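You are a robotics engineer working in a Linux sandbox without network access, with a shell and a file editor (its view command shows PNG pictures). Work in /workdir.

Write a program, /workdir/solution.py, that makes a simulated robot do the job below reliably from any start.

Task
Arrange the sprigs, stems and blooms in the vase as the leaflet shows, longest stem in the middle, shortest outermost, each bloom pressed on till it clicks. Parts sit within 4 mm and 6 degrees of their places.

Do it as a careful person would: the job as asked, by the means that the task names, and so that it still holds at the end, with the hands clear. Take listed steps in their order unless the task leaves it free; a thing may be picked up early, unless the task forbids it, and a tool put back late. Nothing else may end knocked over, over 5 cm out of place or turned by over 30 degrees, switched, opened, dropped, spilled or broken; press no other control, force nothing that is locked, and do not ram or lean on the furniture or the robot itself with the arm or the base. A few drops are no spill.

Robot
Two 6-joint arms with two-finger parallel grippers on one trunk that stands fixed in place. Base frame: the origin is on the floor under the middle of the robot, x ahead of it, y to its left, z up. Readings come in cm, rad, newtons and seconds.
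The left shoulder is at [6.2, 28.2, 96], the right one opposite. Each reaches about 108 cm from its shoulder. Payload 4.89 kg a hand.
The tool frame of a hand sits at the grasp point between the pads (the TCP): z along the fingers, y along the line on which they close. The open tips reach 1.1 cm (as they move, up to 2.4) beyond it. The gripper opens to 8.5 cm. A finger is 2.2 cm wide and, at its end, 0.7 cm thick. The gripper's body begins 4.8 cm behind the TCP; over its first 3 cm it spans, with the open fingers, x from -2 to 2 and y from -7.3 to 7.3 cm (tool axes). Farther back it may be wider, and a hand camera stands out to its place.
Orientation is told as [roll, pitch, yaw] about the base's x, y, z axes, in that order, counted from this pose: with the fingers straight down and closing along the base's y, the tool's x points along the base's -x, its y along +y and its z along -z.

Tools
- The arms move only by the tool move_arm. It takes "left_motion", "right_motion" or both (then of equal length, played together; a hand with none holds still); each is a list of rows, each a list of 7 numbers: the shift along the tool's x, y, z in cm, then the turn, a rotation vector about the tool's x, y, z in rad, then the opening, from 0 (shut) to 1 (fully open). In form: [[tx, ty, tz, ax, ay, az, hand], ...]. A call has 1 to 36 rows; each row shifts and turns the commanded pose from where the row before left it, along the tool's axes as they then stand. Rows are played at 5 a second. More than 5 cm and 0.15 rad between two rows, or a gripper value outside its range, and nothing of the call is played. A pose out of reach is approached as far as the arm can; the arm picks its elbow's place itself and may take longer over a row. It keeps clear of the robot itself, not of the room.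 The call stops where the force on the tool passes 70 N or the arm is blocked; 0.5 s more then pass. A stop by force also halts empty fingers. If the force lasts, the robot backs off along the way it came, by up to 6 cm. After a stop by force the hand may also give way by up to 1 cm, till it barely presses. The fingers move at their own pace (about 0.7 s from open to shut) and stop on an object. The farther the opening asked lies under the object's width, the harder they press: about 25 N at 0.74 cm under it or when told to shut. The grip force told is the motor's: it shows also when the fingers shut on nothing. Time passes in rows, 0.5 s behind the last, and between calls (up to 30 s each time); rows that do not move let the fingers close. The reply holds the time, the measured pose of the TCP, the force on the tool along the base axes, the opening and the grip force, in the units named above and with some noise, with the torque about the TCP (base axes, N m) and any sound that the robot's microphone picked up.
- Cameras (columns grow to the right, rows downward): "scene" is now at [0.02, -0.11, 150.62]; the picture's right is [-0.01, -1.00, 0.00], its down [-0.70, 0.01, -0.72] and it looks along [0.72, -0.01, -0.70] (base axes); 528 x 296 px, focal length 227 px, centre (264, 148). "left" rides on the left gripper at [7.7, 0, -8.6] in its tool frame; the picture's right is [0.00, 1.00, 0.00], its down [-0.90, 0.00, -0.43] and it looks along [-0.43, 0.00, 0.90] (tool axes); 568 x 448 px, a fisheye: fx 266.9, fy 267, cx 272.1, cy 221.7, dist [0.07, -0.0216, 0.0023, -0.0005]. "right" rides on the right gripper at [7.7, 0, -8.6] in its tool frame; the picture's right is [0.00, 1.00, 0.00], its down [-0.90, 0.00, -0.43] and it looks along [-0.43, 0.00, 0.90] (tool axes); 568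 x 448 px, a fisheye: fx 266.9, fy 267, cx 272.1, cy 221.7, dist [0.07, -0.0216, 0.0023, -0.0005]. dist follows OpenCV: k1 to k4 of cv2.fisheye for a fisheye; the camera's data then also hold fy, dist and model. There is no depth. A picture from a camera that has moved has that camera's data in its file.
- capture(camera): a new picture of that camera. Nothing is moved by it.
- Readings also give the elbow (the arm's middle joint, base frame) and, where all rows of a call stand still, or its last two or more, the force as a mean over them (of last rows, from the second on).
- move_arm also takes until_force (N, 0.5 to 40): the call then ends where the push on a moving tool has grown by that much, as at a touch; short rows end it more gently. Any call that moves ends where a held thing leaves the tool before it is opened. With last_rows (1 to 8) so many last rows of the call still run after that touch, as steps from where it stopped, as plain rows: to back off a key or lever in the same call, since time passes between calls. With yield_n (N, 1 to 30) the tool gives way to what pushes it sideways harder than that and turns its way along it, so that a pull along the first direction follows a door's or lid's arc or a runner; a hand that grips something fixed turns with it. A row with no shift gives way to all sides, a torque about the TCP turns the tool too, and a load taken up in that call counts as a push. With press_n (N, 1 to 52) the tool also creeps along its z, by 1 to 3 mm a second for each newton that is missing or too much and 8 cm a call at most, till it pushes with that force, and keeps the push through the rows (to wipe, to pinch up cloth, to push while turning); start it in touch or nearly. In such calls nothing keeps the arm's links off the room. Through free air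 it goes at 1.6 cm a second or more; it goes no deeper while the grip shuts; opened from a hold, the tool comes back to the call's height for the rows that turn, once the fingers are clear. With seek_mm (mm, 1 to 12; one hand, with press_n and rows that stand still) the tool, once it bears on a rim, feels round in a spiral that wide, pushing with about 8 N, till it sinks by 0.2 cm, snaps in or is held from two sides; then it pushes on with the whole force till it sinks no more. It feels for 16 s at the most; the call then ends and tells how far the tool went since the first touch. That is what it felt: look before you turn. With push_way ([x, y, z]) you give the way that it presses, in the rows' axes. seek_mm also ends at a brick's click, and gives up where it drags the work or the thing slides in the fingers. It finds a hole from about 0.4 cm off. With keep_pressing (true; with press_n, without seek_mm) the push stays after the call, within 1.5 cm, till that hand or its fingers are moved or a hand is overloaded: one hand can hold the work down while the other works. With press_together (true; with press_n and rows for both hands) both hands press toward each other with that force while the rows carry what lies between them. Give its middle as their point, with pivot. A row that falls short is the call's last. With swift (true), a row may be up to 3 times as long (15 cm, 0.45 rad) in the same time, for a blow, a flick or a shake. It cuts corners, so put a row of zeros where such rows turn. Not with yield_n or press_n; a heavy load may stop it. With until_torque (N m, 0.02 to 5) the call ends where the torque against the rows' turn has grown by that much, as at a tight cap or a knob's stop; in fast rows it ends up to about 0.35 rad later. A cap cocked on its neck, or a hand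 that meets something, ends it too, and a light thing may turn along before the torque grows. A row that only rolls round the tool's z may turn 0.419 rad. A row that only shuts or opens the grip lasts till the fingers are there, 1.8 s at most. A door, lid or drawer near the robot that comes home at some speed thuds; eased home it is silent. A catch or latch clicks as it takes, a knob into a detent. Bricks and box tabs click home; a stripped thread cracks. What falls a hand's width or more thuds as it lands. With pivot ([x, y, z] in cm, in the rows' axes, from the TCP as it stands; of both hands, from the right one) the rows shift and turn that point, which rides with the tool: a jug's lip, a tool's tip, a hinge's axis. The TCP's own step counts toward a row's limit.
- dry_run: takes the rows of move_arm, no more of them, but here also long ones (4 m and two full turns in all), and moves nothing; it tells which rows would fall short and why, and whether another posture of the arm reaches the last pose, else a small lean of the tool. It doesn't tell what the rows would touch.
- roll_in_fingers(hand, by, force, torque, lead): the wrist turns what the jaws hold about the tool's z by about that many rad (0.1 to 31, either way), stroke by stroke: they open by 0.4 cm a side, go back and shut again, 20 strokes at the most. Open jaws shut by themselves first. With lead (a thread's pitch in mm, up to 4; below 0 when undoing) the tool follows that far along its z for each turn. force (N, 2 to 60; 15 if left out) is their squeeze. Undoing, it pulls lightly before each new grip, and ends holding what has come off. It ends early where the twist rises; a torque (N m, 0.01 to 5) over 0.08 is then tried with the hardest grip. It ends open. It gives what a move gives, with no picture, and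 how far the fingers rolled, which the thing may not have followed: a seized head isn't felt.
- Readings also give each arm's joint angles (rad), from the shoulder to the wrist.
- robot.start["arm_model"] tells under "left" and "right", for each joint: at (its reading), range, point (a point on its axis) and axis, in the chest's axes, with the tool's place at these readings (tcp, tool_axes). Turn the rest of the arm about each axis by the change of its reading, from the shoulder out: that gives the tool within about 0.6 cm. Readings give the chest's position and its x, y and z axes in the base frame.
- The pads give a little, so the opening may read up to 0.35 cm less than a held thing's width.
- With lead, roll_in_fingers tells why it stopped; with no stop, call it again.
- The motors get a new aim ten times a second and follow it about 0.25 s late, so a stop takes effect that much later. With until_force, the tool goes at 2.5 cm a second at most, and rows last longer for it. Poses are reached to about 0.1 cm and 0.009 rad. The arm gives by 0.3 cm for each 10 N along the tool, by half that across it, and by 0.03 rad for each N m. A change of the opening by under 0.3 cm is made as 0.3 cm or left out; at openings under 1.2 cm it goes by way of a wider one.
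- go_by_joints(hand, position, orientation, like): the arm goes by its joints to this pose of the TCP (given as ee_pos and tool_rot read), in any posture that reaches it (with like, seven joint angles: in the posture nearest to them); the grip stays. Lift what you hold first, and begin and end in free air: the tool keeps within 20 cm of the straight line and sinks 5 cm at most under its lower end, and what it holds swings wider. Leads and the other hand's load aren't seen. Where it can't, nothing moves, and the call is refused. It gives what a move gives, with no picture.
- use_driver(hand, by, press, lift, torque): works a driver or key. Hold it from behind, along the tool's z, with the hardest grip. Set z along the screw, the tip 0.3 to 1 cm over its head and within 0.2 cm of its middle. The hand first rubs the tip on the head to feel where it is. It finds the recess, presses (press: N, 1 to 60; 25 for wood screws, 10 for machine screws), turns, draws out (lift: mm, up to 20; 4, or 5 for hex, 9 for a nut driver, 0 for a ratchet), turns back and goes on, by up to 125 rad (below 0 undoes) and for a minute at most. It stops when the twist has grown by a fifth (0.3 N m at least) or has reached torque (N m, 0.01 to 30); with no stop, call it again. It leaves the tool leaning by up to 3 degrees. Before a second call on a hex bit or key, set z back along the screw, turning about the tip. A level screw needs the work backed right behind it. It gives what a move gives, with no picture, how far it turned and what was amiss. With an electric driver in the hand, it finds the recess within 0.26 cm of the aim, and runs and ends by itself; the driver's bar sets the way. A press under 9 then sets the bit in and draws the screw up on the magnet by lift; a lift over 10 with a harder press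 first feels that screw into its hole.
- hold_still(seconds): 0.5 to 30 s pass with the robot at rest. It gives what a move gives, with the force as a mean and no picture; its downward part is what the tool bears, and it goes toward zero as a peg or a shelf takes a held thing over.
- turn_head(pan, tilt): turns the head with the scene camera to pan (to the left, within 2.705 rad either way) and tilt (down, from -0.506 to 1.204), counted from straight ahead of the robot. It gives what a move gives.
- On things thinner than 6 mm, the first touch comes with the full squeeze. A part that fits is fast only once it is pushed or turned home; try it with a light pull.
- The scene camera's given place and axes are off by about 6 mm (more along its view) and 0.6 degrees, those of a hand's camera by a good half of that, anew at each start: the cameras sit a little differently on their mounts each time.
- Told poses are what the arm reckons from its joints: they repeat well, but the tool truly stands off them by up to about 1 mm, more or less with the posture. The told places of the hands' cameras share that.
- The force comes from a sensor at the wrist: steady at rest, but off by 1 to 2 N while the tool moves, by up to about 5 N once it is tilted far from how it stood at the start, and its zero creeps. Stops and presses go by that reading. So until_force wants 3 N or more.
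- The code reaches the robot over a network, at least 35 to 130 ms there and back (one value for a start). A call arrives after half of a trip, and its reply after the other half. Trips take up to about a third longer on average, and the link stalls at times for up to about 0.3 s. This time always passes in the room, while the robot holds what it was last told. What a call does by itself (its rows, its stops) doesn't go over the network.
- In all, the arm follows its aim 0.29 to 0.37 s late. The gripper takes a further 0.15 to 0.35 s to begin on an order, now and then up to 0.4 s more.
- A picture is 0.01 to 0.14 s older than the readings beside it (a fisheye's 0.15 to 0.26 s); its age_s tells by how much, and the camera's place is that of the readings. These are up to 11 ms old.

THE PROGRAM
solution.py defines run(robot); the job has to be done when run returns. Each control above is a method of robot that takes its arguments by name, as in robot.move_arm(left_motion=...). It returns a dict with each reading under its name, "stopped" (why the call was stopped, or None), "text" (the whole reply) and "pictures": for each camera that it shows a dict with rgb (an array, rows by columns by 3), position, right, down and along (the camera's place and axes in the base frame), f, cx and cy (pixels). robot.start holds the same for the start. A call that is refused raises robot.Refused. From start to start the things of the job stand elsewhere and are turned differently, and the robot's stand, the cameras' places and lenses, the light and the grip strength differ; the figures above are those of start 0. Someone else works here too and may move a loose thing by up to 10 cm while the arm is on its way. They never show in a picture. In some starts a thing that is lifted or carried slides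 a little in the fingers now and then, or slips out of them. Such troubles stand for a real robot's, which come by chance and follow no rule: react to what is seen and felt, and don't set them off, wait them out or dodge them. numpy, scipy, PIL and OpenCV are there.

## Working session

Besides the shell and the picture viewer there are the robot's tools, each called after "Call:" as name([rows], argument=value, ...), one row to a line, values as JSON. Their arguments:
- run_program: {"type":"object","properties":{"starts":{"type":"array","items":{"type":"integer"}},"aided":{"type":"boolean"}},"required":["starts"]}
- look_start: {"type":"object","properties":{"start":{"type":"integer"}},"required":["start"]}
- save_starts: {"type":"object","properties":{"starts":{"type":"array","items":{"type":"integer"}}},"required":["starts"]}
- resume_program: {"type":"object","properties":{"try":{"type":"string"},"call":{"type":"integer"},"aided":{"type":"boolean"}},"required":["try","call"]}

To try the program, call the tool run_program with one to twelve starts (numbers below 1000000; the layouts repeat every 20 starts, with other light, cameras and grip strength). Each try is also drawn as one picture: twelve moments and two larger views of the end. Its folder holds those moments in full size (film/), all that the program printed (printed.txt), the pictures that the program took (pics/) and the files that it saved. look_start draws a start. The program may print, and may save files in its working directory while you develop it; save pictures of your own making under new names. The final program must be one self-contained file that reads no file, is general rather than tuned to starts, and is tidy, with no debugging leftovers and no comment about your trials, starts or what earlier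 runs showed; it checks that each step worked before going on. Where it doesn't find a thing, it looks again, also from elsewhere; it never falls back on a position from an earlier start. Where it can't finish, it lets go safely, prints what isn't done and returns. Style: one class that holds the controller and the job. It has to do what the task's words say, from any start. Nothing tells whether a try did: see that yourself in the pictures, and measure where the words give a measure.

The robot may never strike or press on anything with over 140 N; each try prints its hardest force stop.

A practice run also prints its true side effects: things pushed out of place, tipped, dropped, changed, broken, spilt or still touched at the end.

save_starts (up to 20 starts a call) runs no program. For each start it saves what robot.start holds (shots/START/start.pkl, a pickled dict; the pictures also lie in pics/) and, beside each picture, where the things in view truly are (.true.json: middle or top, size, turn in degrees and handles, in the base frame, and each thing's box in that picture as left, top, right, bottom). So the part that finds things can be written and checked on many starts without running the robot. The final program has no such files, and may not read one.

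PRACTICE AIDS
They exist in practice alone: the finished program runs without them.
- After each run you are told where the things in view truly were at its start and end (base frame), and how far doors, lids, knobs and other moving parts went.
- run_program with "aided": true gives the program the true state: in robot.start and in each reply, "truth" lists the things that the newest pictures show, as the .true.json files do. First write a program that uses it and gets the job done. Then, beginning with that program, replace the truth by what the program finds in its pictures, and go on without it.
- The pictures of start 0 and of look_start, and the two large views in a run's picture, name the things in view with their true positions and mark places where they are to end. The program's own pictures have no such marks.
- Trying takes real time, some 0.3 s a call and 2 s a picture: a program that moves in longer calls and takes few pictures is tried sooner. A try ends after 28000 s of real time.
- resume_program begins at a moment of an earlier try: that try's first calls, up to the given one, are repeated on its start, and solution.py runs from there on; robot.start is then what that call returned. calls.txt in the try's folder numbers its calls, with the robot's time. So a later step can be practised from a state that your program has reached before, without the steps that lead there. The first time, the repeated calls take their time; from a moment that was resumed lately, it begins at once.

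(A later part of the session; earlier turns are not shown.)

View /tmp/a.png

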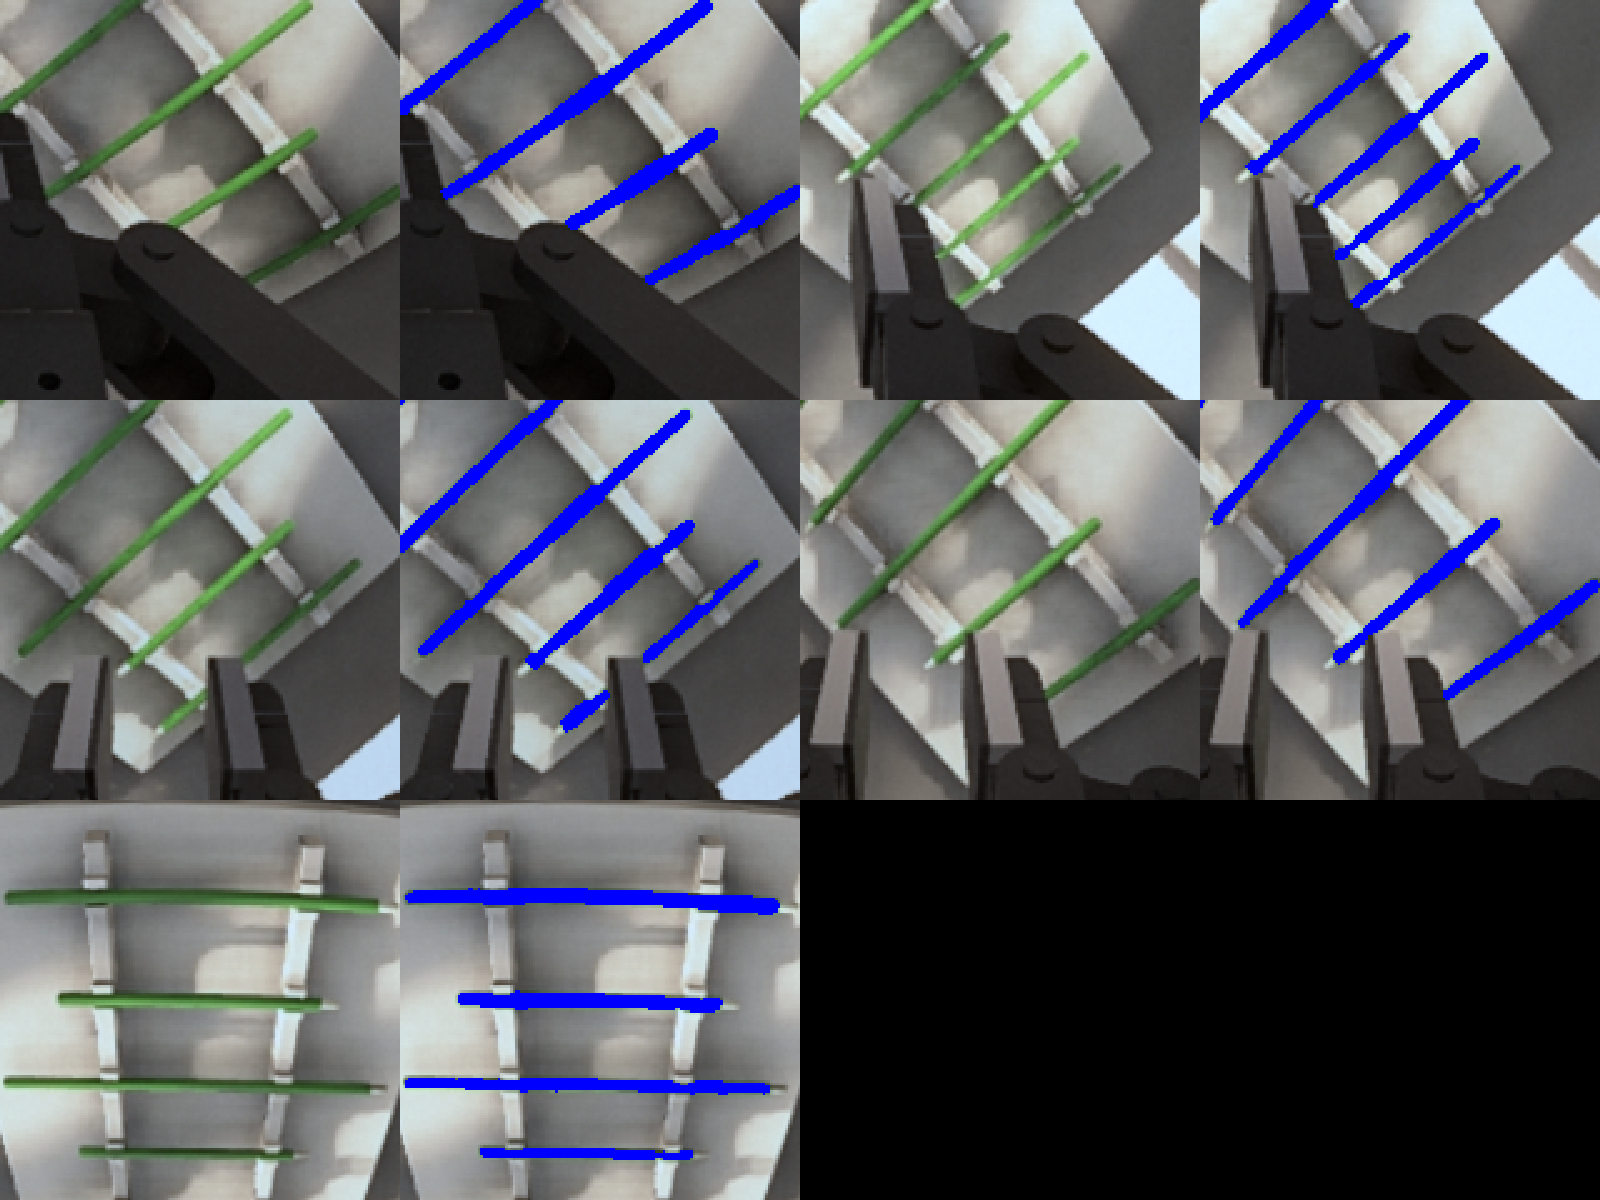

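```bash
cd /workdir && wc -l src/* && cat src/55_parts.py
```

```text
   146 src/00_head.py
    67 src/10_init.py
   318 src/20_arms.py
   163 src/30_cam.py
   105 src/40_vase.py
   105 src/45_boards.py
   124 src/50_rod.py
    65 src/52_bloom.py
   116 src/55_parts.py
   149 src/60_track.py
   152 src/70_plan.py
   550 src/80_job.py
     2 src/99_run.py
  2062 total
    # ---------------------------------------------------------------- finding loose parts

    @staticmethod
    def silhouette(view, colour):
        """How many pixels each pixel lies outside the patches of a colour; inside them, below zero."""
        if colour not in view.outside:
            mask = view.labels == list(COLOURS).index(colour)
            if colour != "green":
                patches, _ = ndimage.label(ndimage.binary_fill_holes(view.labels > 0))
                shares = np.bincount(patches.ravel(), mask.ravel()) / np.bincount(patches.ravel())
                mask = ndimage.binary_fill_holes(ndimage.binary_opening(mask, iterations=1))
                mask = (mask & (shares[patches] > 0.12)) | (shares[patches] > 0.6)
            view.outside[colour] = np.where(mask, 0.5 - cv2.distanceTransform(np.uint8(mask), cv2.DIST_L2, 5),
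                                            cv2.distanceTransform(np.uint8(~mask), cv2.DIST_L2, 5).clip(max=999) - 0.5)
        return view.outside[colour]

    def beyond(self, view, colour, points):
        """How far points lie outside a colour's patches in a view, in cm; NaN where the view can't tell."""
        at = self.pixels(view, points)
        far = norm(points - view.frame[:3, 3])
        gaps = ndimage.map_coordinates(self.silhouette(view, colour), at.T[::-1], order=1) * far / view.lens["f"]
        behind = (ndimage.map_coordinates(view.labels, at.T[::-1], order=0) >= 0) & (gaps > 0.1)
        return np.where(self.in_picture(view.lens, at) & (far < 50) & ~behind, gaps, np.nan)

    def hull(self, views, colour, points, slack):
        """Those points that nearly all views show in a colour, and how deep in its patches they lie."""
        gaps = np.array([self.beyond(view, colour, points) for view in views])
        likely = ((gaps < slack).sum(0) >= 2) & (self.from_box(np.insert(points, 3, 0.5, -1), *self.leaflet) > 0)
        points, gaps = points[likely], gaps[:, likely]
        for view, row in zip(views, gaps):
            row[~self.open_to(view, points)] = np.nan
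        hits, misses = gaps < slack, gaps >= slack
        eyes = np.array([view.frame[:3, 3] for view in views])
        spread = 1 - norm((unit(eyes[:, None] - points) * hits[..., None]).sum(0)) / hits.sum(0).clip(1)
        keep = (hits.sum(0) >= 3) & (3 * misses.sum(0) <= hits.sum(0)) & (spread > 0.02)
        return points[keep], -np.where(hits, gaps, 0).sum(0)[keep] / (hits | misses).sum(0)[keep]

    def coarse_grid(self):
        spans = (*WORKPLACE.T, (self.table + 0.45, self.table + TALLEST))
        return np.transpose(combinations(*[np.arange(*span, 0.9) for span in spans]))

    def spot_bloom(self, views, colour):
        """The frame of a loose bloom, or None."""
        points, depth = self.hull(views, colour, self.coarse_grid(), 0.0)
        if not len(points) or depth.max() < 0.7:
            return None
        near = norm(points - points[depth.argmax()]) < 2
        middle = np.average(points[near], 0, depth[near] ** 2)
        return self.measure_bloom(views, colour, line_frame(middle - CUP_MIDDLE * UP, UP), any_way=True)

    def spot_rods(self, views):
        """The sprigs and stems that aren't known yet, each as its name (None if unclear) and its frame."""
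        points, _ = self.hull(views, "green", self.coarse_grid(), 0.8)
        points = (points[:, None] + np.transpose(combinations(*[(-0.3, 0, 0.3)] * 3))).reshape(-1, 3)
        points = points[self.between(np.insert(points, 3, 0.5, -1)[:, None], self.standing_balls()) > 0]
        points, depth = self.hull(views, "green", points, 0.05)
        marks, rods, taken = np.arange(-18, 18, 0.3), [], np.vstack([np.zeros(3), self.standing_balls()[:, :3]])
        while len(points) > 25:
            merit = np.minimum(depth, 0.25) + 0.1
            a, b = points[self.random.choice(len(points), (2, 40000), p=merit / merit.sum())]
            apart = np.flatnonzero(np.abs(norm(a - b) - 5.5) < 2.5)[:2500]
            if not len(apart):
                break
            lines = a[apart, None] + marks[:, None] * unit(b - a)[apart, None]
            off, nearest = cKDTree(points).query(lines, distance_upper_bound=0.45)
            runs = self.middle_runs(off < 0.45, 5)
            best = (runs * np.r_[merit, 0][nearest] * np.maximum(0.9 - off, 0)).sum(1).argmax()
            line = lines[best, runs[best]]
            if len(line) < 18:
                break
            name, frame = self.fit_rod(views, line)
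            rest = distances(points, line).min(1) > 0.8
            heights = np.arange(0, LENGTHS.get(name, 6.0) - PIN, 0.3)
            axis = on_axis(frame, heights)
            if np.median(distances(axis, taken).min(1)) > 1:
                rods.append((name, frame))
                if name:
                    taken = np.vstack([taken, axis])
                    rest &= (distances(points, axis) > np.where((heights > 7.5) & (name == "sprig"), 2.4, 1.2)).all(1)
            log('rod', line[0], line[-1], len(line) * .3, name, len(rods))
            points, depth = points[rest], depth[rest]
        return rods

    @staticmethod
    def middle_runs(rows, bridge):
        """Of each row of flags, the run through its middle, with short breaks bridged."""
        runs, _ = ndimage.label(ndimage.binary_closing(rows, np.ones((1, bridge))), [[0, 0, 0], [1, 1, 1], [0, 0, 0]])
        return (runs > 0) & (runs == runs[:, rows.shape[1] // 2, None])

    def fit_rod(self, views, line):
        """The name (None if unclear) and the frame of the sprig or stem that lies about a line of points."""
        rough, half = line_frame(line.mean(0), unit(line[-1] - line[0])), norm(line[-1] - line[0]) / 2
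        frame = self.align_rod(views, rough, (-half, half), [])
        frame = rough if frame is None else frame
        marks = np.arange(-15, 15, 0.1)
        points, depth = self.hull(views, "green", on_axis(frame, marks), 0.0)
        girth = np.zeros(len(marks))
        girth[np.rint(((points - frame[:3, 3]) @ frame[:3, 2] - marks[0]) / 0.1).astype(int)] = depth + 1e-3
        run = self.middle_runs(girth[None] > 0, 25)[0]
        marks, girth = marks[run], girth[run]
        unclear = None, frame @ pose(position=-3 * UP)
        if len(marks) < 60:
            return unclear
        log('   ', frame is rough, marks[[0, -1]], girth[::5])
        if np.sort(girth)[-10] < 0.33:
            name = min(("short", "medium", "long"), key=lambda name: abs(LENGTHS[name] - PIN - np.ptp(marks)))
            green = LENGTHS[name] - PIN
            fits = frame is not rough and abs(np.ptp(marks) - green) < 0.9
            return (name, frame @ pose(position=(marks.mean() - green / 2) * UP)) if fits else unclear
        steep = abs(frame[2, 2]) > 0.9
        way = np.sign(frame[2, 2] if steep else girth @ (marks - marks.mean()))
        foot, axis = on_axis(frame, marks[0 if way > 0 else -1]), way * frame[:3, 2]
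        if steep:
            foot = foot + axis * (self.table + BOARD_TOP - foot[2]) / axis[2]
        return "sprig", line_frame(foot, axis)
```

```bash
cd /workdir && cat src/60_track.py
```

```text
    # ---------------------------------------------------------------- keeping track of the parts

    def loose(self):
        """The parts that are neither placed nor held."""
        return [part for part in self.parts if not part.placed and part.in_hand is None]

    def agreement(self, views, part, frame, lean=0.0):
        """The share of a part's points that the views show in its colour; NaN if too few are in sight."""
        fits = []
        blooms = [other for other in self.parts if other.kind == "bloom" and other is not part]
        for view in self.screened(views, blooms):
            if part.kind == "bloom":
                middle = on_axis(frame, CUP_MIDDLE)
                sight = line_frame(middle, unit(middle - view.frame[:3, 3]))[:3, :3]
                normals = turn(np.outer(np.arange(12) * np.pi / 6, UP))[:, :, 0] @ sight.T
                points = middle + 0.8 * (self.cup_points(frame, normals) - middle)
            else:
                points = on_axis(frame, np.arange(0.4, part.length - (1.8 if part.kind == "sprig" else 1.2), 0.5))
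            gaps = self.beyond(view, part.name if part.kind == "bloom" else "green", points)
            usable = self.open_to(view, points) & np.isfinite(gaps) & (norm(points - view.frame[:3, 3]) < 38)
            fits += list((gaps < 0.12 + lean * (points[:, 2] - self.table - 4.5))[usable])
        return np.mean(fits) if len(fits) >= 5 else np.nan

    def pin_first(self, views, frame, name):
        """A stem's frame, turned round if its pale pin is at the other end; None if the views don't tell."""
        green = LENGTHS[name] - PIN
        frames = frame, line_frame(on_axis(frame, green), -frame[:3, 2])
        marks = []
        for option in frames:
            axis, ridges = option[:3, 2], []
            middles = on_axis(option, green + np.linspace(0.35, 0.75, 5))
            for view in views:
                sight = middles[2] - view.frame[:3, 3]
                if norm(sight) < 40 and abs(unit(sight) @ axis) < 0.7 and self.open_to(view, middles).all():
                    across = np.outer([-0.55, -0.4, -0.06, 0.06, 0.4, 0.55], unit(np.cross(axis, sight)))
                    patch = self.sample(view, view.rgb, middles[:, None] + across)
                    left, core, right = patch.reshape(5, 3, 2, 3).mean((0, 2))
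                    steps = np.array([core - left, core - right]) @ np.array([[0.05, 0.05, 0.05], [0.5, 0.5, -1]]).T
                    ridges.append(np.maximum(steps.min(0), -steps.max(0)).clip(0).sum())
            marks.append(np.mean(ridges) if len(ridges) >= 2 else np.nan)
        log('   pin', name, np.array(marks))
        return frames[np.argmax(marks)] if np.max(marks) > 1.8 * np.min(marks) + 0.7 else None

    def measure_held(self, views, hand):
        """The frame of a held part as the views show it, or None."""
        part = self.held[hand]
        if part.kind == "bloom":
            return self.measure_bloom(views, part.name, self.frame_held(hand))
        return self.measure_rod(views, self.frame_held(hand), part.name, hand)

    @staticmethod
    def forget(part):
        """Takes a part for lost near its last place."""
        part.placed, part.last_seen, part.frame = False, on_axis(part.frame, part.length / 2), None

    def forget_moved(self, views, parts):
        """Forgets the places of those parts that the views show not to be there. Tells whether there were any."""
        moved = [part for part in parts if part.frame is not None and self.agreement(views, part, part.frame) < 0.7]
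        for part in moved:
            log('   moved', part.name, part.frame[:3, 3], self.agreement(views, part, part.frame))
            self.forget(part)
        return bool(moved)

    def identify(self, views):
        """Finds missing parts in the views. Gives the places of things that the views leave in doubt."""
        missing = [part for part in self.loose() if part.frame is None]
        found = [(part.name, self.spot_bloom(views, part.name)) for part in missing if part.kind == "bloom"]
        if any(part.kind != "bloom" for part in missing):
            found += self.spot_rods(views)
        doubtful, unclear = [], []
        for name, rough in found:
            if rough is None:
                continue
            part = next((part for part in missing if part.name == name and part.frame is None), None)
            if part is None:
                unclear.append(on_axis(rough, 3))
                continue
            frame = rough if part.kind == "bloom" else self.measure_rod(views, rough, name)
            if frame is not None and part.kind == "stem":
                frame = self.pin_first(views, frame, name)
            log('   found', name, rough[:3, 3], rough[:3, 2], None if frame is None else (frame[:3, 3], frame[:3, 2], self.agreement(views, part, frame)))
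            if frame is None or not self.agreement(views, part, frame) > 0.8:
                doubtful.append(on_axis(rough, 3))
            elif part.kind == "bloom" and frame[2, 2] > 0.97:
                part.frame = line_frame(on_axis(frame, CUP_MIDDLE) - CUP_MIDDLE * UP, UP)
            else:
                part.frame = frame
        return doubtful + unclear[:2] * any(part.frame is None and part.kind != "bloom" for part in missing)

    def look_over(self, spot, half, count=3):
        """Views from above of a square of the table, taken by the hand on that side."""
        square = np.array([[-1, -1, 0], [-1, 1, 0], [1, -1, 0], [1, 1, 0], [0, 0, 0]])
        corners = half * square + [*spot[:2], self.table + 1]
        points = np.vstack([corners, corners + 0.6 * half * UP])
        hands = HANDS if spot[1] > 4 else HANDS[::-1]
        for hand in hands:
            if not self.held[hand] and self.park(OTHER[hand]):
                ranges = 16 + half, 20 + half
                views = self.look(hand, points, count, (45, 60, 80), ranges, without=self.parts, apart=0.7)
                if len(views) > count / 2:
                    return views
        return []

    def search(self, spots, views=()):
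        """Looks at the spots, then over the whole table, till the places of all loose parts are known."""
        views, doubtful, tried = list(views), [], np.zeros((1, 3))
        middles = [self.vase[:3, 3]] + [board[0][0][:3, 3] for board in self.boards.values()]
        further = middles + [middle + by for middle in middles for by in (16 * AHEAD, 0.5 * (middle - middles[0]))
                             if np.any(by)]
        spots = list(spots)
        self.unexplored = max(self.unexplored, LYING)
        for _ in range(14):
            doubtful = [spot for spot in doubtful if (distances(spot[None], tried) < 3).sum() < 2]
            if spots or not doubtful:
                if not spots + further:
                    break
                new = self.look_over((spots or further).pop(0), 12)
            else:
                tried = np.vstack([tried, doubtful[0]])
                new = self.look_over(doubtful[0], 5)
            if new:
                self.forget_moved(new, self.loose())
                views = views[-18:] + new
            if views and not spots:
                self.spot_boards(views)
                doubtful = self.identify(views)
                if all(part.frame is not None for part in self.loose()):
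                    break
        self.unexplored = 0.0

    def explore(self):
        """Finds the vase, the boards, the leaflet and the parts. Tells whether the job can begin."""
        for hand in HANDS:
            self.set_gap(hand, IDLE_GAP)
        views = self.find_vase() or self.find_vase()
        if not views:
            return False
        leaflet_found = False
        for ahead, aside in ((5, 28), (14, 22), (-4, 36)):
            for side in (-1, 1):
                views += self.look_over(self.vase[:3, 3] + [ahead, side * aside, 0], 12, 2)
            boards_found = self.spot_boards(views)
            leaflet_found = leaflet_found or self.spot_leaflet(views)
            if boards_found and leaflet_found:
                break
        if boards_found:
            self.search([self.boards[name][0][0][:3, 3] for name in ("stems", "blooms")], views)
        return boards_found
```

```bash
cd /workdir && cat src/00_head.py src/10_init.py
```

```text
"""Arranges sprigs, stems and blooms in the vase as the leaflet shows.

Lengths are in cm and angles in rad. A pose is a 4 x 4 matrix in the base frame.
A part is a line: its foot, and the axis that points up once it stands in the vase.
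"""
from types import SimpleNamespace

import cv2
import numpy as np
from scipy import ndimage
from scipy.optimize import least_squares
from scipy.spatial import cKDTree
from scipy.spatial.transform import Rotation

HANDS = ("left", "right")
OTHER = {"left": "right", "right": "left"}
AHEAD, LEFT, UP = np.eye(3)

# The arm (right one; the left is its mirror image) and the gripper.
SHOULDER = np.array([6.0, -42.0, 96.0])
UPPER_ARM, FOREARM, WRIST_SIDE, WRIST_AHEAD, TOOL = 42.5, 39.2, 13.4, 10.0, 24.2
JOINT_LOW = np.array([-1.2, -1.0, 0.22, -0.9, 0.4, -3.0])
JOINT_HIGH = np.array([1.4, 1.85, 2.6, 4.5, 2.74, 3.0])
PARKED = np.array([-0.1, -0.1, 1.75, 1.85, 1.57, -0.1])
FULL_GAP = 8.5
LINKS, BODY = slice(None, 14), slice(-14, None)  # among an arm's balls: those of its links and of the gripper's body

# How the hands move.
MARGIN = 1.8  # the clearance on the way from place to place
ROW_SHIFT, ROW_TURN = 4.7, 0.143
JAW_PLAY, IDLE_GAP = 1.4, 1.9  # how much wider than a part the fingers open, and how far when idle
APPROACH, LIFT, HOVER = 5.5, 5.0, 1.5
HAND_OVER_COST = 2.0
TOUCH_FORCE, ROD_FORCE, PRESS_FORCE, PUSH_FORCE = 3.3, 6.0, 19.0, 33.0
NUDGE_GAP, NUDGE_RUN = 3.4, 1.8
PATIENCE = 3600  # seconds after which no new attempt is begun

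# The kit.
USUAL_TABLE = 75.0  # a first guess at the table's height
TALLEST, LYING = 12.0, 6.0  # how high loose parts can stand and lie
VASE_HALF = np.array([10.0, 3.8, 3.25])
HOLES = np.array([[x, 1.8, 0] for x in (-8, -4, 0, 4, 8)] + [[x, -2.2, 0] for x in (-6, 0, 6)])
HOLE_DEPTH, HOLE_PLAY, SOCKET = 4.0, 0.15, 0.8
LEAN = 0.06  # how far a stem can lean in its hole
STROKES = {"sprig": 2.6, "stem": 2.4, "bloom": SOCKET}  # how far the hand brings a part in
BOARD_TOP = 0.9
ROD_RADIUS, PIN, STALK = 0.25, 0.9, 6.4  # a stem ends in a pale pin; a sprig has leaves over a bare stalk
LENGTHS = {"sprig": 10.9, "bloom": 3.8, "short": 11.3, "medium": 14.3, "long": 17.3}
RESTS = {"sprig": [1.37], "stem": [np.pi / 2], "bloom": [0.0, 0.9]}  # the tilts at which parts rest on the table
CUP = np.array([[1.25, 1.68, 1.82, 2.1, 2.45, 2.9, 3.25, 3.6, 3.75],  # a bloom's heights and radii
                [0.7, 1.88, 2.1, 2.28, 2.33, 2.26, 2.05, 1.63, 1.2]]).T
CUP_MIDDLE, CUP_RADIUS, NECK_RADIUS = 2.55, 2.43, 0.425
UPRIGHT = 0.26  # how far off its place a bloom may be left
COLOURS = {  # hue and its tolerance in degrees, least saturation
    "green": (130, 50, 0.22), "red": (0, 10, 0.5), "orange": (18, 12, 0.52),
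    "yellow": (42, 18, 0.52), "pink": (-20, 20, 0.3), "purple": (-93, 20, 0.3)}
LEAFLET = [  # the leaflet's steps in their order: kind, name and hole
    ("sprig", "sprig", 6), ("sprig", "sprig", 5), ("sprig", "sprig", 7),
    ("stem", "short", 0), ("stem", "short", 4), ("bloom", "pink", 0), ("bloom", "red", 4),
    ("stem", "medium", 1), ("stem", "medium", 3), ("bloom", "yellow", 1), ("bloom", "purple", 3),
    ("stem", "long", 2), ("bloom", "orange", 2)]
WORKPLACE = np.array([[54.0, -56.0], [122.0, 68.0]])  # the corners of the area that is searched


def norm(vectors):
    return np.linalg.norm(vectors, axis=-1)


def unit(vectors):
    return vectors / np.maximum(norm(vectors), 1e-12)[..., None]


def pose(rotation=np.eye(3), position=np.zeros(3)):
    rotation, position = np.asarray(rotation), np.asarray(position)
    result = np.zeros(np.broadcast_shapes(rotation.shape[:-2], position.shape[:-1]) + (4, 4))
    result[..., :3, :3], result[..., :3, 3], result[..., 3, 3] = rotation, position, 1
    return result


def carry(frame, points):
    """Points given in a frame (or in each of several), seen from outside it."""
    moved = np.atleast_2d(points) @ np.swapaxes(frame[..., :3, :3], -1, -2) + frame[..., None, :3, 3]
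    return moved[..., 0, :] if np.ndim(points) == 1 else moved


def shifted(frame, by):
    return pose(frame[..., :3, :3], frame[..., :3, 3] + by)


def turn(vector):
    return Rotation.from_rotvec(vector).as_matrix()


def swing(start, end):
    """The least rotation that takes one direction into another."""
    normal = np.cross(start, end)
    return turn(unit(normal) * np.arctan2(norm(normal), start @ end))


def angle(a, b):
    return np.arccos(np.clip(np.sum(a * b, axis=-1), -1, 1))


def turn_between(a, b):
    """The angles between the rotations of poses."""
    return Rotation.from_matrix(np.swapaxes(a[..., :3, :3], -1, -2) @ b[..., :3, :3]).magnitude()


def line_frame(foot, axis):
    """A pose with its origin at the foot and its z along the axis."""
    side = unit(np.cross(UP if abs(axis[2]) < 0.9 else AHEAD, axis))
    return pose(np.c_[side, np.cross(axis, side), axis], foot)


def carry_balls(frames, balls):
    """Balls (x, y, z, radius) given in each of several frames, seen from outside them."""
    centres = carry(frames, balls[:, :3])
    return np.concatenate([centres, np.broadcast_to(balls[:, 3:], centres.shape[:-1] + (1,))], -1)


def on_axis(frame, heights):
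    """The points at these heights on a frame's z axis."""
    return carry(frame, np.multiply.outer(heights, UP))


def changed(thing, **values):
    return SimpleNamespace(**{**vars(thing), **values})


def combinations(*values):
    return [grid.ravel() for grid in np.meshgrid(*values, indexing="ij")]


def cheapest(costs, count):
    """The indices of the few least costs that are finite."""
    return np.argsort(costs, axis=None)[:min(np.isfinite(costs).sum(), count)]


def distances(a, b):
    squares = (a * a).sum(-1)[..., :, None] + (b * b).sum(-1)[..., None, :] - 2 * a @ np.swapaxes(b, -1, -2)
    return np.sqrt(np.maximum(squares, 0))


class FlowerArranger:
    """The controller of both arms, their cameras, and the job."""

    def __init__(self, robot):
        self.robot = robot
        self.state = robot.start
        self.random = np.random.default_rng(0)
        self.opening = {hand: min(self.gap(hand) / FULL_GAP, 1.0) for hand in HANDS}
        self.held = dict.fromkeys(HANDS)
        self.lens = {hand: robot.start["pictures"][hand] for hand in HANDS}
        self.mount = {hand: np.linalg.inv(self.tool(hand)) @ self.told_frame(self.lens[hand]) for hand in HANDS}
        self.lens_fix = {hand: np.eye(4) for hand in HANDS}
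        self.table = USUAL_TABLE
        self.unexplored = TALLEST
        self.leaflet = self.leaflet_box(pose(position=[90, 5, self.table]), 60)
        self.vase = None
        self.boards = {}
        self.clicked = False
        self.parts = [SimpleNamespace(kind=kind, name=name, hole=hole, length=LENGTHS.get(name, LENGTHS["bloom"]),
                                      frame=None, in_hand=None, last_seen=None, placed=False, clicked=False,
                                      upright=False, last_push=None, misses=[], by_leaves=False, grips=None,
                                      put_costs=None)
                      for kind, name, hole in LEAFLET]

    # ---------------------------------------------------------------- the things' shapes

    @staticmethod
    def part_balls(part, frame):
        """Balls that cover a part."""
        if part.kind == "bloom":
            around = np.arange(10) * np.pi / 5
            balls = [(1.45 * np.cos(a), 1.45 * np.sin(a), 2.65, 1.02) for a in around]
            balls += [(0, 0, 0.4, 0.45), (0, 0, 1.1, 0.55), (0, 0, 2.5, 1.3)]
        elif part.kind == "sprig":
            balls = [(0, 0, height, 0.3) for height in np.arange(0.25, STALK, 0.5)]
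            balls += [(0, 0, 7.2, 0.9), (0, 0, 8.6, 1.9), (0, 0, 9.8, 1.3)]
        else:
            balls = [(0, 0, height, 0.32) for height in np.linspace(0.25, part.length - 0.25, int(part.length / 0.6))]
        return carry_balls(frame, np.array(balls, float))

    def stem_of(self, bloom):
        return next(part for part in self.parts if part.kind == "stem" and part.hole == bloom.hole)

    def mouth_of(self, part):
        """A part's frame as it is about to go into its hole or onto its stem."""
        height = self.stem_of(part).length - HOLE_DEPTH if part.kind == "bloom" else 0
        return self.vase @ pose(position=HOLES[part.hole] + height * UP)

    def place_of(self, part):
        return shifted(self.mouth_of(part), -(SOCKET if part.kind == "bloom" else HOLE_DEPTH) * UP)

    def over_table(self, points):
        """How far points lie inside the stretch of the table that the boards mark out."""
        blooms, stems = (self.boards[name][0][0][:3, 3] for name in ("blooms", "stems"))
        x, y = points[..., 0], points[..., 1]
        return np.min([x - blooms[0] + 11, y - blooms[1] + 13, stems[1] + 13 - y], axis=0)

    @staticmethod
    def leaflet_box(foot, half_width=21.0):
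        """A box that covers the leaflet, which leans back from the middle of its foot along that pose's x."""
        half = np.array([9.0, half_width, 14.3])
        return foot @ pose(turn(0.35 * LEFT)) @ pose(position=half * [1, 0, 1]), half

    def boxes(self):
        """The leaflet, the boards with their rails, and the vase as boxes: poses and half sizes."""
        boxes = [self.leaflet] + [box for board in self.boards.values() for box in board]
        if self.vase is not None:
            boxes.append((shifted(self.vase, -VASE_HALF[2] * UP), VASE_HALF))
        return boxes
```

```bash
cd /workdir && cat src/30_cam.py src/50_rod.py
```

```text
    # ---------------------------------------------------------------- cameras

    @staticmethod
    def told_frame(picture):
        axes = Rotation.from_matrix(np.c_[picture["right"], picture["down"], picture["along"]])
        return pose(axes.as_matrix(), picture["position"])

    @staticmethod
    def lens_pixels(lens, local):
        """Where points given in a fisheye camera's frame appear in its picture."""
        off_axis = np.hypot(local[..., 0], local[..., 1]) + 1e-9
        theta = np.minimum(np.arctan2(off_axis, local[..., 2]), 1.5)
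        scale = theta * np.polyval([*lens["dist"][::-1], 1], theta ** 2) / off_axis
        return local[..., :2] * scale[..., None] * [lens["f"], lens["fy"]] + [lens["cx"], lens["cy"]]

    def pixels(self, view, points):
        return self.lens_pixels(view.lens, (points - view.frame[:3, 3]) @ view.frame[:3, :3])

    @staticmethod
    def rays(view, pixels):
        lens = view.lens
        flat = (pixels - np.array([lens["cx"], lens["cy"]])) / [lens["f"], lens["fy"]]
        radius = theta = norm(flat)[..., None]
        for _ in range(6):
            theta = radius / np.polyval([*lens["dist"][::-1], 1], theta ** 2)
        return np.concatenate([unit(flat) * np.sin(theta), np.cos(theta)], -1) @ view.frame[:3, :3].T

    def sample(self, view, image, points):
        """The values of an image of this view at a two-dimensional array of points."""
        at = self.pixels(view, points).astype(np.float32)
        return cv2.remap(image, at[..., 0], at[..., 1], cv2.INTER_LINEAR)

    def take(self, hand):
        """A new view of a hand's camera."""
        return self.make_view(hand, self.robot.capture(camera=hand)["pictures"][hand])

    def make_view(self, hand, picture):
        """A picture with neutral things made grey, its camera's frame, and the balls that block its sight."""
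        rgb = picture["rgb"].astype(np.float32)
        brightest = rgb.max(-1)
        neutral = rgb[(brightest > 60) & (brightest < 245) & (rgb.min(-1) > 0.72 * brightest)]
        if len(neutral):
            rgb /= np.median(neutral / neutral.mean(-1, keepdims=True), axis=0)
        told = self.told_frame(picture)
        return SimpleNamespace(
            hand=hand, lens=picture, rgb=rgb, told=told, frame=told @ self.lens_fix[hand],
            green=rgb @ np.float32([-0.6, 1, -0.4]), labels=self.label(rgb), outside={},
            screens=np.vstack([self.arm_balls(hand, self.joints(hand), load=False)[0, :-4], self.screen(OTHER[hand])]))

    def screen(self, hand):
        """The balls with which an arm blocks the other hand's sight; the slit between shut fingers counts as closed."""
        return self.arm_balls(hand, self.joints(hand), self.gap(hand) * (self.gap(hand) > 1), load=False)[0]

    @staticmethod
    def label(rgb):
        """Each pixel's index in COLOURS, or -1."""
        hue, saturation, value = np.moveaxis(cv2.cvtColor(cv2.GaussianBlur(rgb, (0, 0), 0.8), cv2.COLOR_RGB2HSV), -1, 0)
        hues, tolerances, saturations = np.float32(list(COLOURS.values())).T
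        off = np.abs((hue[..., None] - hues + 180) % 360 - 180)
        nearest = off.argmin(-1)
        fits = (off.min(-1) < tolerances[nearest]) & (saturation > saturations[nearest]) & (saturation * value > 9)
        return np.where(fits, nearest, -1).astype(np.int8)

    def boxed_off(self, eyes, points):
        """For each eye and each point: whether a board or the vase lies between them."""
        hidden = np.zeros(eyes.shape[:-1] + points.shape[:-1], bool)
        for frame, half in self.boxes()[1:]:
            start = carry(np.linalg.inv(frame), eyes)[..., None, :]
            way = carry(np.linalg.inv(frame), points) - start + 1e-9
            near, far = np.sort([(side * (half - 0.15) - start) / way for side in (-1, 1)], axis=0)
            hidden = hidden | (near.max(-1).clip(0) < far.min(-1).clip(max=1))
        return hidden

    @staticmethod
    def blocked(eyes, points, balls):
        """For each eye and each point: whether one of the balls lies between them."""
        sight = points - eyes[..., None, :]
        far = norm(sight)[..., None]
        centres = balls[..., :3] - eyes[..., None, :]
        along = (sight / far) @ np.swapaxes(centres, -1, -2)
        reach = (centres ** 2).sum(-1) - balls[..., 3] ** 2
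        return np.any((along > 0) & (along < far) & (along ** 2 > reach[..., None, :]), -1)

    @staticmethod
    def in_picture(lens, at, border=6):
        height, width = lens["rgb"].shape[:2]
        inside = np.all((at > border) & (at < [width - border, height - border]), -1)
        return inside & (norm(at - [lens["cx"], lens["cy"]]) < 1.1 * lens["f"] - border)

    def open_to(self, view, points):
        """Which points lie in the picture and are hidden neither by the robot nor by a box."""
        eye, seen = view.frame[:3, 3], self.in_picture(view.lens, self.pixels(view, points))
        seen[seen] = ~self.blocked(eye, points[seen], view.screens) & ~self.boxed_off(eye, points[seen])
        return seen

    def screened(self, views, parts):
        """The views, with what lies behind these parts taken for hidden."""
        balls = [self.part_balls(part, part.frame) for part in parts if part.frame is not None]
        return [changed(view, screens=np.vstack([view.screens] + balls)) for view in views]

    def viewpoints(self, hand, points, elevations, ranges, without):
        """Free postures in which a hand's camera faces the points, its places there, and how clear its sight is."""
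        azimuth, elevation, far, aside, roll = combinations(
            np.radians(np.arange(0, 360, 15)), np.radians(elevations), ranges, (0.05, 0.4),
            np.radians([-120, -90, -60, -30, 0, 30, 60, 90, 120, 180]))
        sight = -np.c_[np.cos(elevation) * np.cos(azimuth), np.cos(elevation) * np.sin(azimuth), np.sin(elevation)]
        right = np.c_[np.sin(azimuth), -np.cos(azimuth), 0 * azimuth]
        axes = np.stack([right, np.cross(sight, right), sight], -1)
        axes = axes @ turn(np.outer(roll, UP)) @ turn(np.outer(-aside, AHEAD))
        cameras = pose(axes, points.mean(0) - far[:, None] * sight)
        joints = self.inverse(hand, cameras @ np.linalg.inv(self.mount[hand] @ self.lens_fix[hand]))
        keep = np.all((joints > JOINT_LOW + 0.12) & (joints < JOINT_HIGH - 0.12), axis=1)
        joints, cameras = joints[keep], cameras[keep]
        own, eyes, other = self.arm_balls(hand, joints), cameras[:, :3, 3], OTHER[hand]
        lens = self.lens[hand]
        seen = self.in_picture(lens, self.lens_pixels(lens, carry(np.linalg.inv(cameras), points)), 25)
        seen &= ~self.blocked(eyes, points, own[:, :-4] + [0, 0, 0, 0.15])
        seen &= ~self.blocked(eyes, points, self.screen(other))
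        seen &= ~self.blocked(eyes, points, self.standing_balls(without))
        seen &= ~self.boxed_off(eyes, points)
        keep = seen.mean(1) >= 0.5
        from_other = self.between(own[keep], self.arm_balls(other, self.joints(other))[0]) - 0.5
        keep[keep] = np.minimum(self.from_things(own[keep]), from_other) > MARGIN + 0.4
        joints, eyes, seen = joints[keep], eyes[keep], seen[keep]
        cluttered = self.blocked(eyes, 2 * points - eyes[:, None], self.standing_balls(without) + [0, 0, 0, 0.4])
        return joints, eyes, (seen * (1 - 0.4 * cluttered)).mean(1)

    def look(self, hand, points, count, elevations, ranges, axis=None, without=(), apart=0.9, beside=()):
        """Pictures of the points from several sides, or sides of an axis, other than those of the views beside."""
        joints, eyes, seen = self.viewpoints(hand, points, elevations, ranges, without)
        middle = points.mean(0)
        cost = 6 * (1 - seen) + 0.05 * norm(eyes - middle) + self.strain(joints)
        cost += self.random.uniform(0, 0.3, len(cost))
        flatten = np.eye(3)
        if axis is not None:
            endwise = np.abs(unit(eyes - middle) @ axis)
            cost += np.where(endwise < 0.85, 2 * endwise ** 2, np.inf)
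            flatten -= np.outer(axis, axis)
        sights, views = unit((eyes - middle) @ flatten), []
        for _ in range(count + 6):
            if len(views) == count or not np.isfinite(cost).any():
                break
            total = cost + 0.5 * np.abs(joints - self.joints(hand)).max(1)
            for view in [*beside, *views]:
                sine = norm(np.cross(sights, unit((view.frame[:3, 3] - middle) @ flatten)))
                total += 6 * np.maximum(apart - np.arcsin(sine.clip(0, 1)), 0)
            best = total.argmin()
            if self.travel({hand: joints[best]}, rest=2, effort=50):
                views.append(self.take(hand))
                cost += np.maximum(1 - np.abs(joints[:, 5] - joints[best, 5]), 0) * (count > 3)
            else:
                cost += 3 * np.maximum(1 - angle(unit(eyes - middle), unit(eyes[best] - middle)) / 0.8, 0)
            cost[np.abs(joints - joints[best]).max(1) < 0.3] = np.inf
        return views

    def look_round(self, points, elevations, ranges, without):
        """Gives views of upright things from several sides: first those of the nearer hand, then those of both."""
        views = []
        for hand in sorted(HANDS, key=lambda hand: norm(self.tool(hand)[:3, 3] - points[0])):
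            self.park(OTHER[hand])
            views += self.look(hand, points, 2, elevations, ranges, axis=UP, without=without, apart=1.1, beside=views)
            yield views

    # ---------------------------------------------------------------- measuring stems and stalks

    def trace_rod(self, view, frame, span, reach, ends, radius=ROD_RADIUS):
        """Follows a green rod between two heights of its frame, up to `reach` from where it is expected.

        Gives rays (eye, direction, height on the rod or None) that meet the rod's axis; `ends` lists the heights
        at which the green stops, each with the way it goes on from there.
        """
        cell = 0.04
        reaches, reach = np.broadcast_to(reach, 2), np.max(reach)
        foot, axis, eye = frame[:3, 3], frame[:3, 2], view.frame[:3, 3]
        if norm(np.cross(axis, unit(foot - eye))) < 0.35:
            return []
        side = unit(np.cross(axis, foot - eye))
        step = min(0.25, np.ptp(span) / 8)
        heights = np.arange(*span, step)
        heights = heights[self.open_to(view, foot + heights[:, None] * axis)]
        if len(heights) < 4:
            return []

        def strip(at, line, across):
            middles = foot + at[:, None] * axis + np.polyval(line, at)[:, None] * side
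            return self.sample(view, view.green, middles[:, None] + across[:, None] * side)

        def profiles(line, across):
            return np.mean([strip(heights + nudge, line, across) for nudge in (-step / 3, 0, step / 3)], axis=0)

        width = int(2 * radius / cell) | 1
        across = np.arange(-int(reach / cell) - width, int(reach / cell) + width + 1) * cell
        band = ndimage.uniform_filter1d(profiles([0, 0], across), width, axis=1)
        ridge = band - 0.5 * (np.roll(band, width, 1) + np.roll(band, -width, 1))
        ridge = np.clip(np.minimum(ridge, band), -10, 25)
        share = (heights - heights[0]) / np.ptp(heights)
        columns = np.arange(width, len(across) - width)
        cells = np.rint(columns[:, None, None] * (1 - share) + columns[:, None] * share).astype(int)
        scores = ridge[np.arange(len(heights)), cells].mean(-1)
        scores -= 0.8 * np.abs(across[columns, None] - across[columns]) / max(np.ptp(heights) / 4, 1)
        scores[np.abs(across[columns]) > np.interp(heights[0], span, reaches) + cell] = -np.inf
        best = np.unravel_index(scores.argmax(), scores.shape)
        line = np.polyfit(heights[[0, -1]], across[columns[list(best)]], 1)

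        half = int((radius + 0.3) / cell)
        rows = profiles(line, np.arange(-half, half + 1) * cell)
        core = rows[:, half - 3:half + 4].mean(1)
        rises = [core - flank[:, :3].mean(1) for flank in (rows, rows[:, ::-1])]
        edges = [np.clip(1 - (core[:, None] - flank[:, :half]) / np.maximum(rise, 1e-3)[:, None], 0, 1).sum(1) * cell
                 for flank, rise in zip((rows, rows[:, ::-1]), rises)]
        clean = (np.minimum(*rises) > np.maximum(5, 0.45 * core)) & (np.abs(sum(edges) - 2 * radius) < 0.16)
        if clean.sum() < max(4, 0.3 * len(heights)):
            return []
        used, off = heights[clean], (edges[1] - edges[0])[clean] / 2
        line = line + least_squares(lambda x: np.polyval(x, used) - off, [0, 0], loss="cauchy", f_scale=0.02).x

        def ray(height):
            return unit(foot + height * axis + np.polyval(line, height) * side - eye)

        found = [(eye, ray(used[0]), None), (eye, ray(used[-1]), None)]
        level = np.median(core[clean])
        for height, onward in ends:
            at = height + onward * np.arange(-2 * reach, 2 * reach, cell)
            rows = strip(at, line, np.arange(-half, half + 1) * cell)
            green = rows[:, half - 3:half + 4].mean(1) - np.minimum(rows[:, :3].mean(1), rows[:, -3:].mean(1)).clip(0)
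            cut = np.cumsum((np.minimum(green, level) - 0.45 * level)[::-1])[::-1].argmax()
            if not 6 <= cut < len(at) - 6:
                continue
            sharp = green[cut - 6:cut - 3].mean() < 0.3 * level < green[cut + 3:cut + 6].mean()
            if sharp and self.open_to(view, on_axis(frame, at[cut] + onward * np.array([-0.55, -0.2, 0.15]))).all():
                slant = abs(unit(foot + height * axis - eye) @ axis)
                found.append((eye, ray(at[cut] + onward * 0.7 * radius * slant / np.sqrt(1 - slant ** 2)), height))
        return found

    @staticmethod
    def nudged(frame, x, pivot=0.0):
        """A part's frame, shifted by x[:3] and tipped by x[3:5] about a height on its axis."""
        tip = turn([x[3], x[4], 0])
        return frame @ pose(tip, np.asarray(x[:3]) + pivot * (UP - tip[:, 2]))

    @staticmethod
    def ray_misses(frame, traces):
        """By how much rays miss a part's axis, or their heights on it."""
        foot, axis = frame[:3, 3], frame[:3, 2]
        misses = []
        for eye, ray, height in traces:
            if height is None:
                misses.append((foot - eye) @ unit(np.cross(axis, ray)))
            else:
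                misses.append(0.4 * (foot + height * axis - eye) @ unit(axis - (axis @ ray) * ray))
        return np.array(misses)

    @staticmethod
    def crosswise(traces):
        """Whether the traces of several views show a rod from different sides."""
        normals = [unit(np.cross(trace[0][1], trace[1][1])) for trace in traces if trace]
        return any(norm(np.cross(a, b)) > 0.3 for a in normals for b in normals)

    def pad_trace(self, hand):
        """A trace like a camera's, which tells that a held rod lies midway between the pads."""
        frame = self.frame_held(hand)
        eye = frame[:3, 3] + 20 * np.cross(self.tool(hand)[:3, 1], frame[:3, 2])
        return [(eye, unit(on_axis(frame, height) - eye), None) for height in (0, STALK)]

    def align_rod(self, views, frame, span, ends, needed=None, holder=None, reaches=(1.2, 0.5)):
        """A rod's frame as the views show it, or None if they don't agree on one or miss the end that is needed."""
        for reach in reaches:
            traces = [self.trace_rod(view, frame, span, reach, ends)
                      for view in views if norm(view.frame[:3, 3] - frame[:3, 3]) < 50]
            if holder and not self.crosswise(traces):
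                traces.append(self.pad_trace(holder))
            if not self.crosswise(traces):
                return None
            traces = sum(traces, [])
            fit = least_squares(lambda x: np.r_[self.ray_misses(self.nudged(frame, x), traces), 0.01 * x],
                                np.zeros(5), loss="soft_l1", f_scale=0.05)
            frame = self.nudged(frame, fit.x)
        agreed = np.abs(fit.fun[:-5]) < 0.2
        seen = needed is None or any(height == needed for (_, _, height), good in zip(traces, agreed) if good)
        return frame if seen and agreed.mean() > 0.85 else None

    def measure_rod(self, views, frame, name, holder=None):
        """The frame of a sprig or stem that is near a given one, or None."""
        top = STALK if name == "sprig" else LENGTHS[name] - PIN
        ends = [(0.0, 1)] if name == "sprig" else [(0.0, 1), (top, -1)]
        return self.align_rod(views, frame, (0.3, top - 0.2), ends, holder=holder)
```

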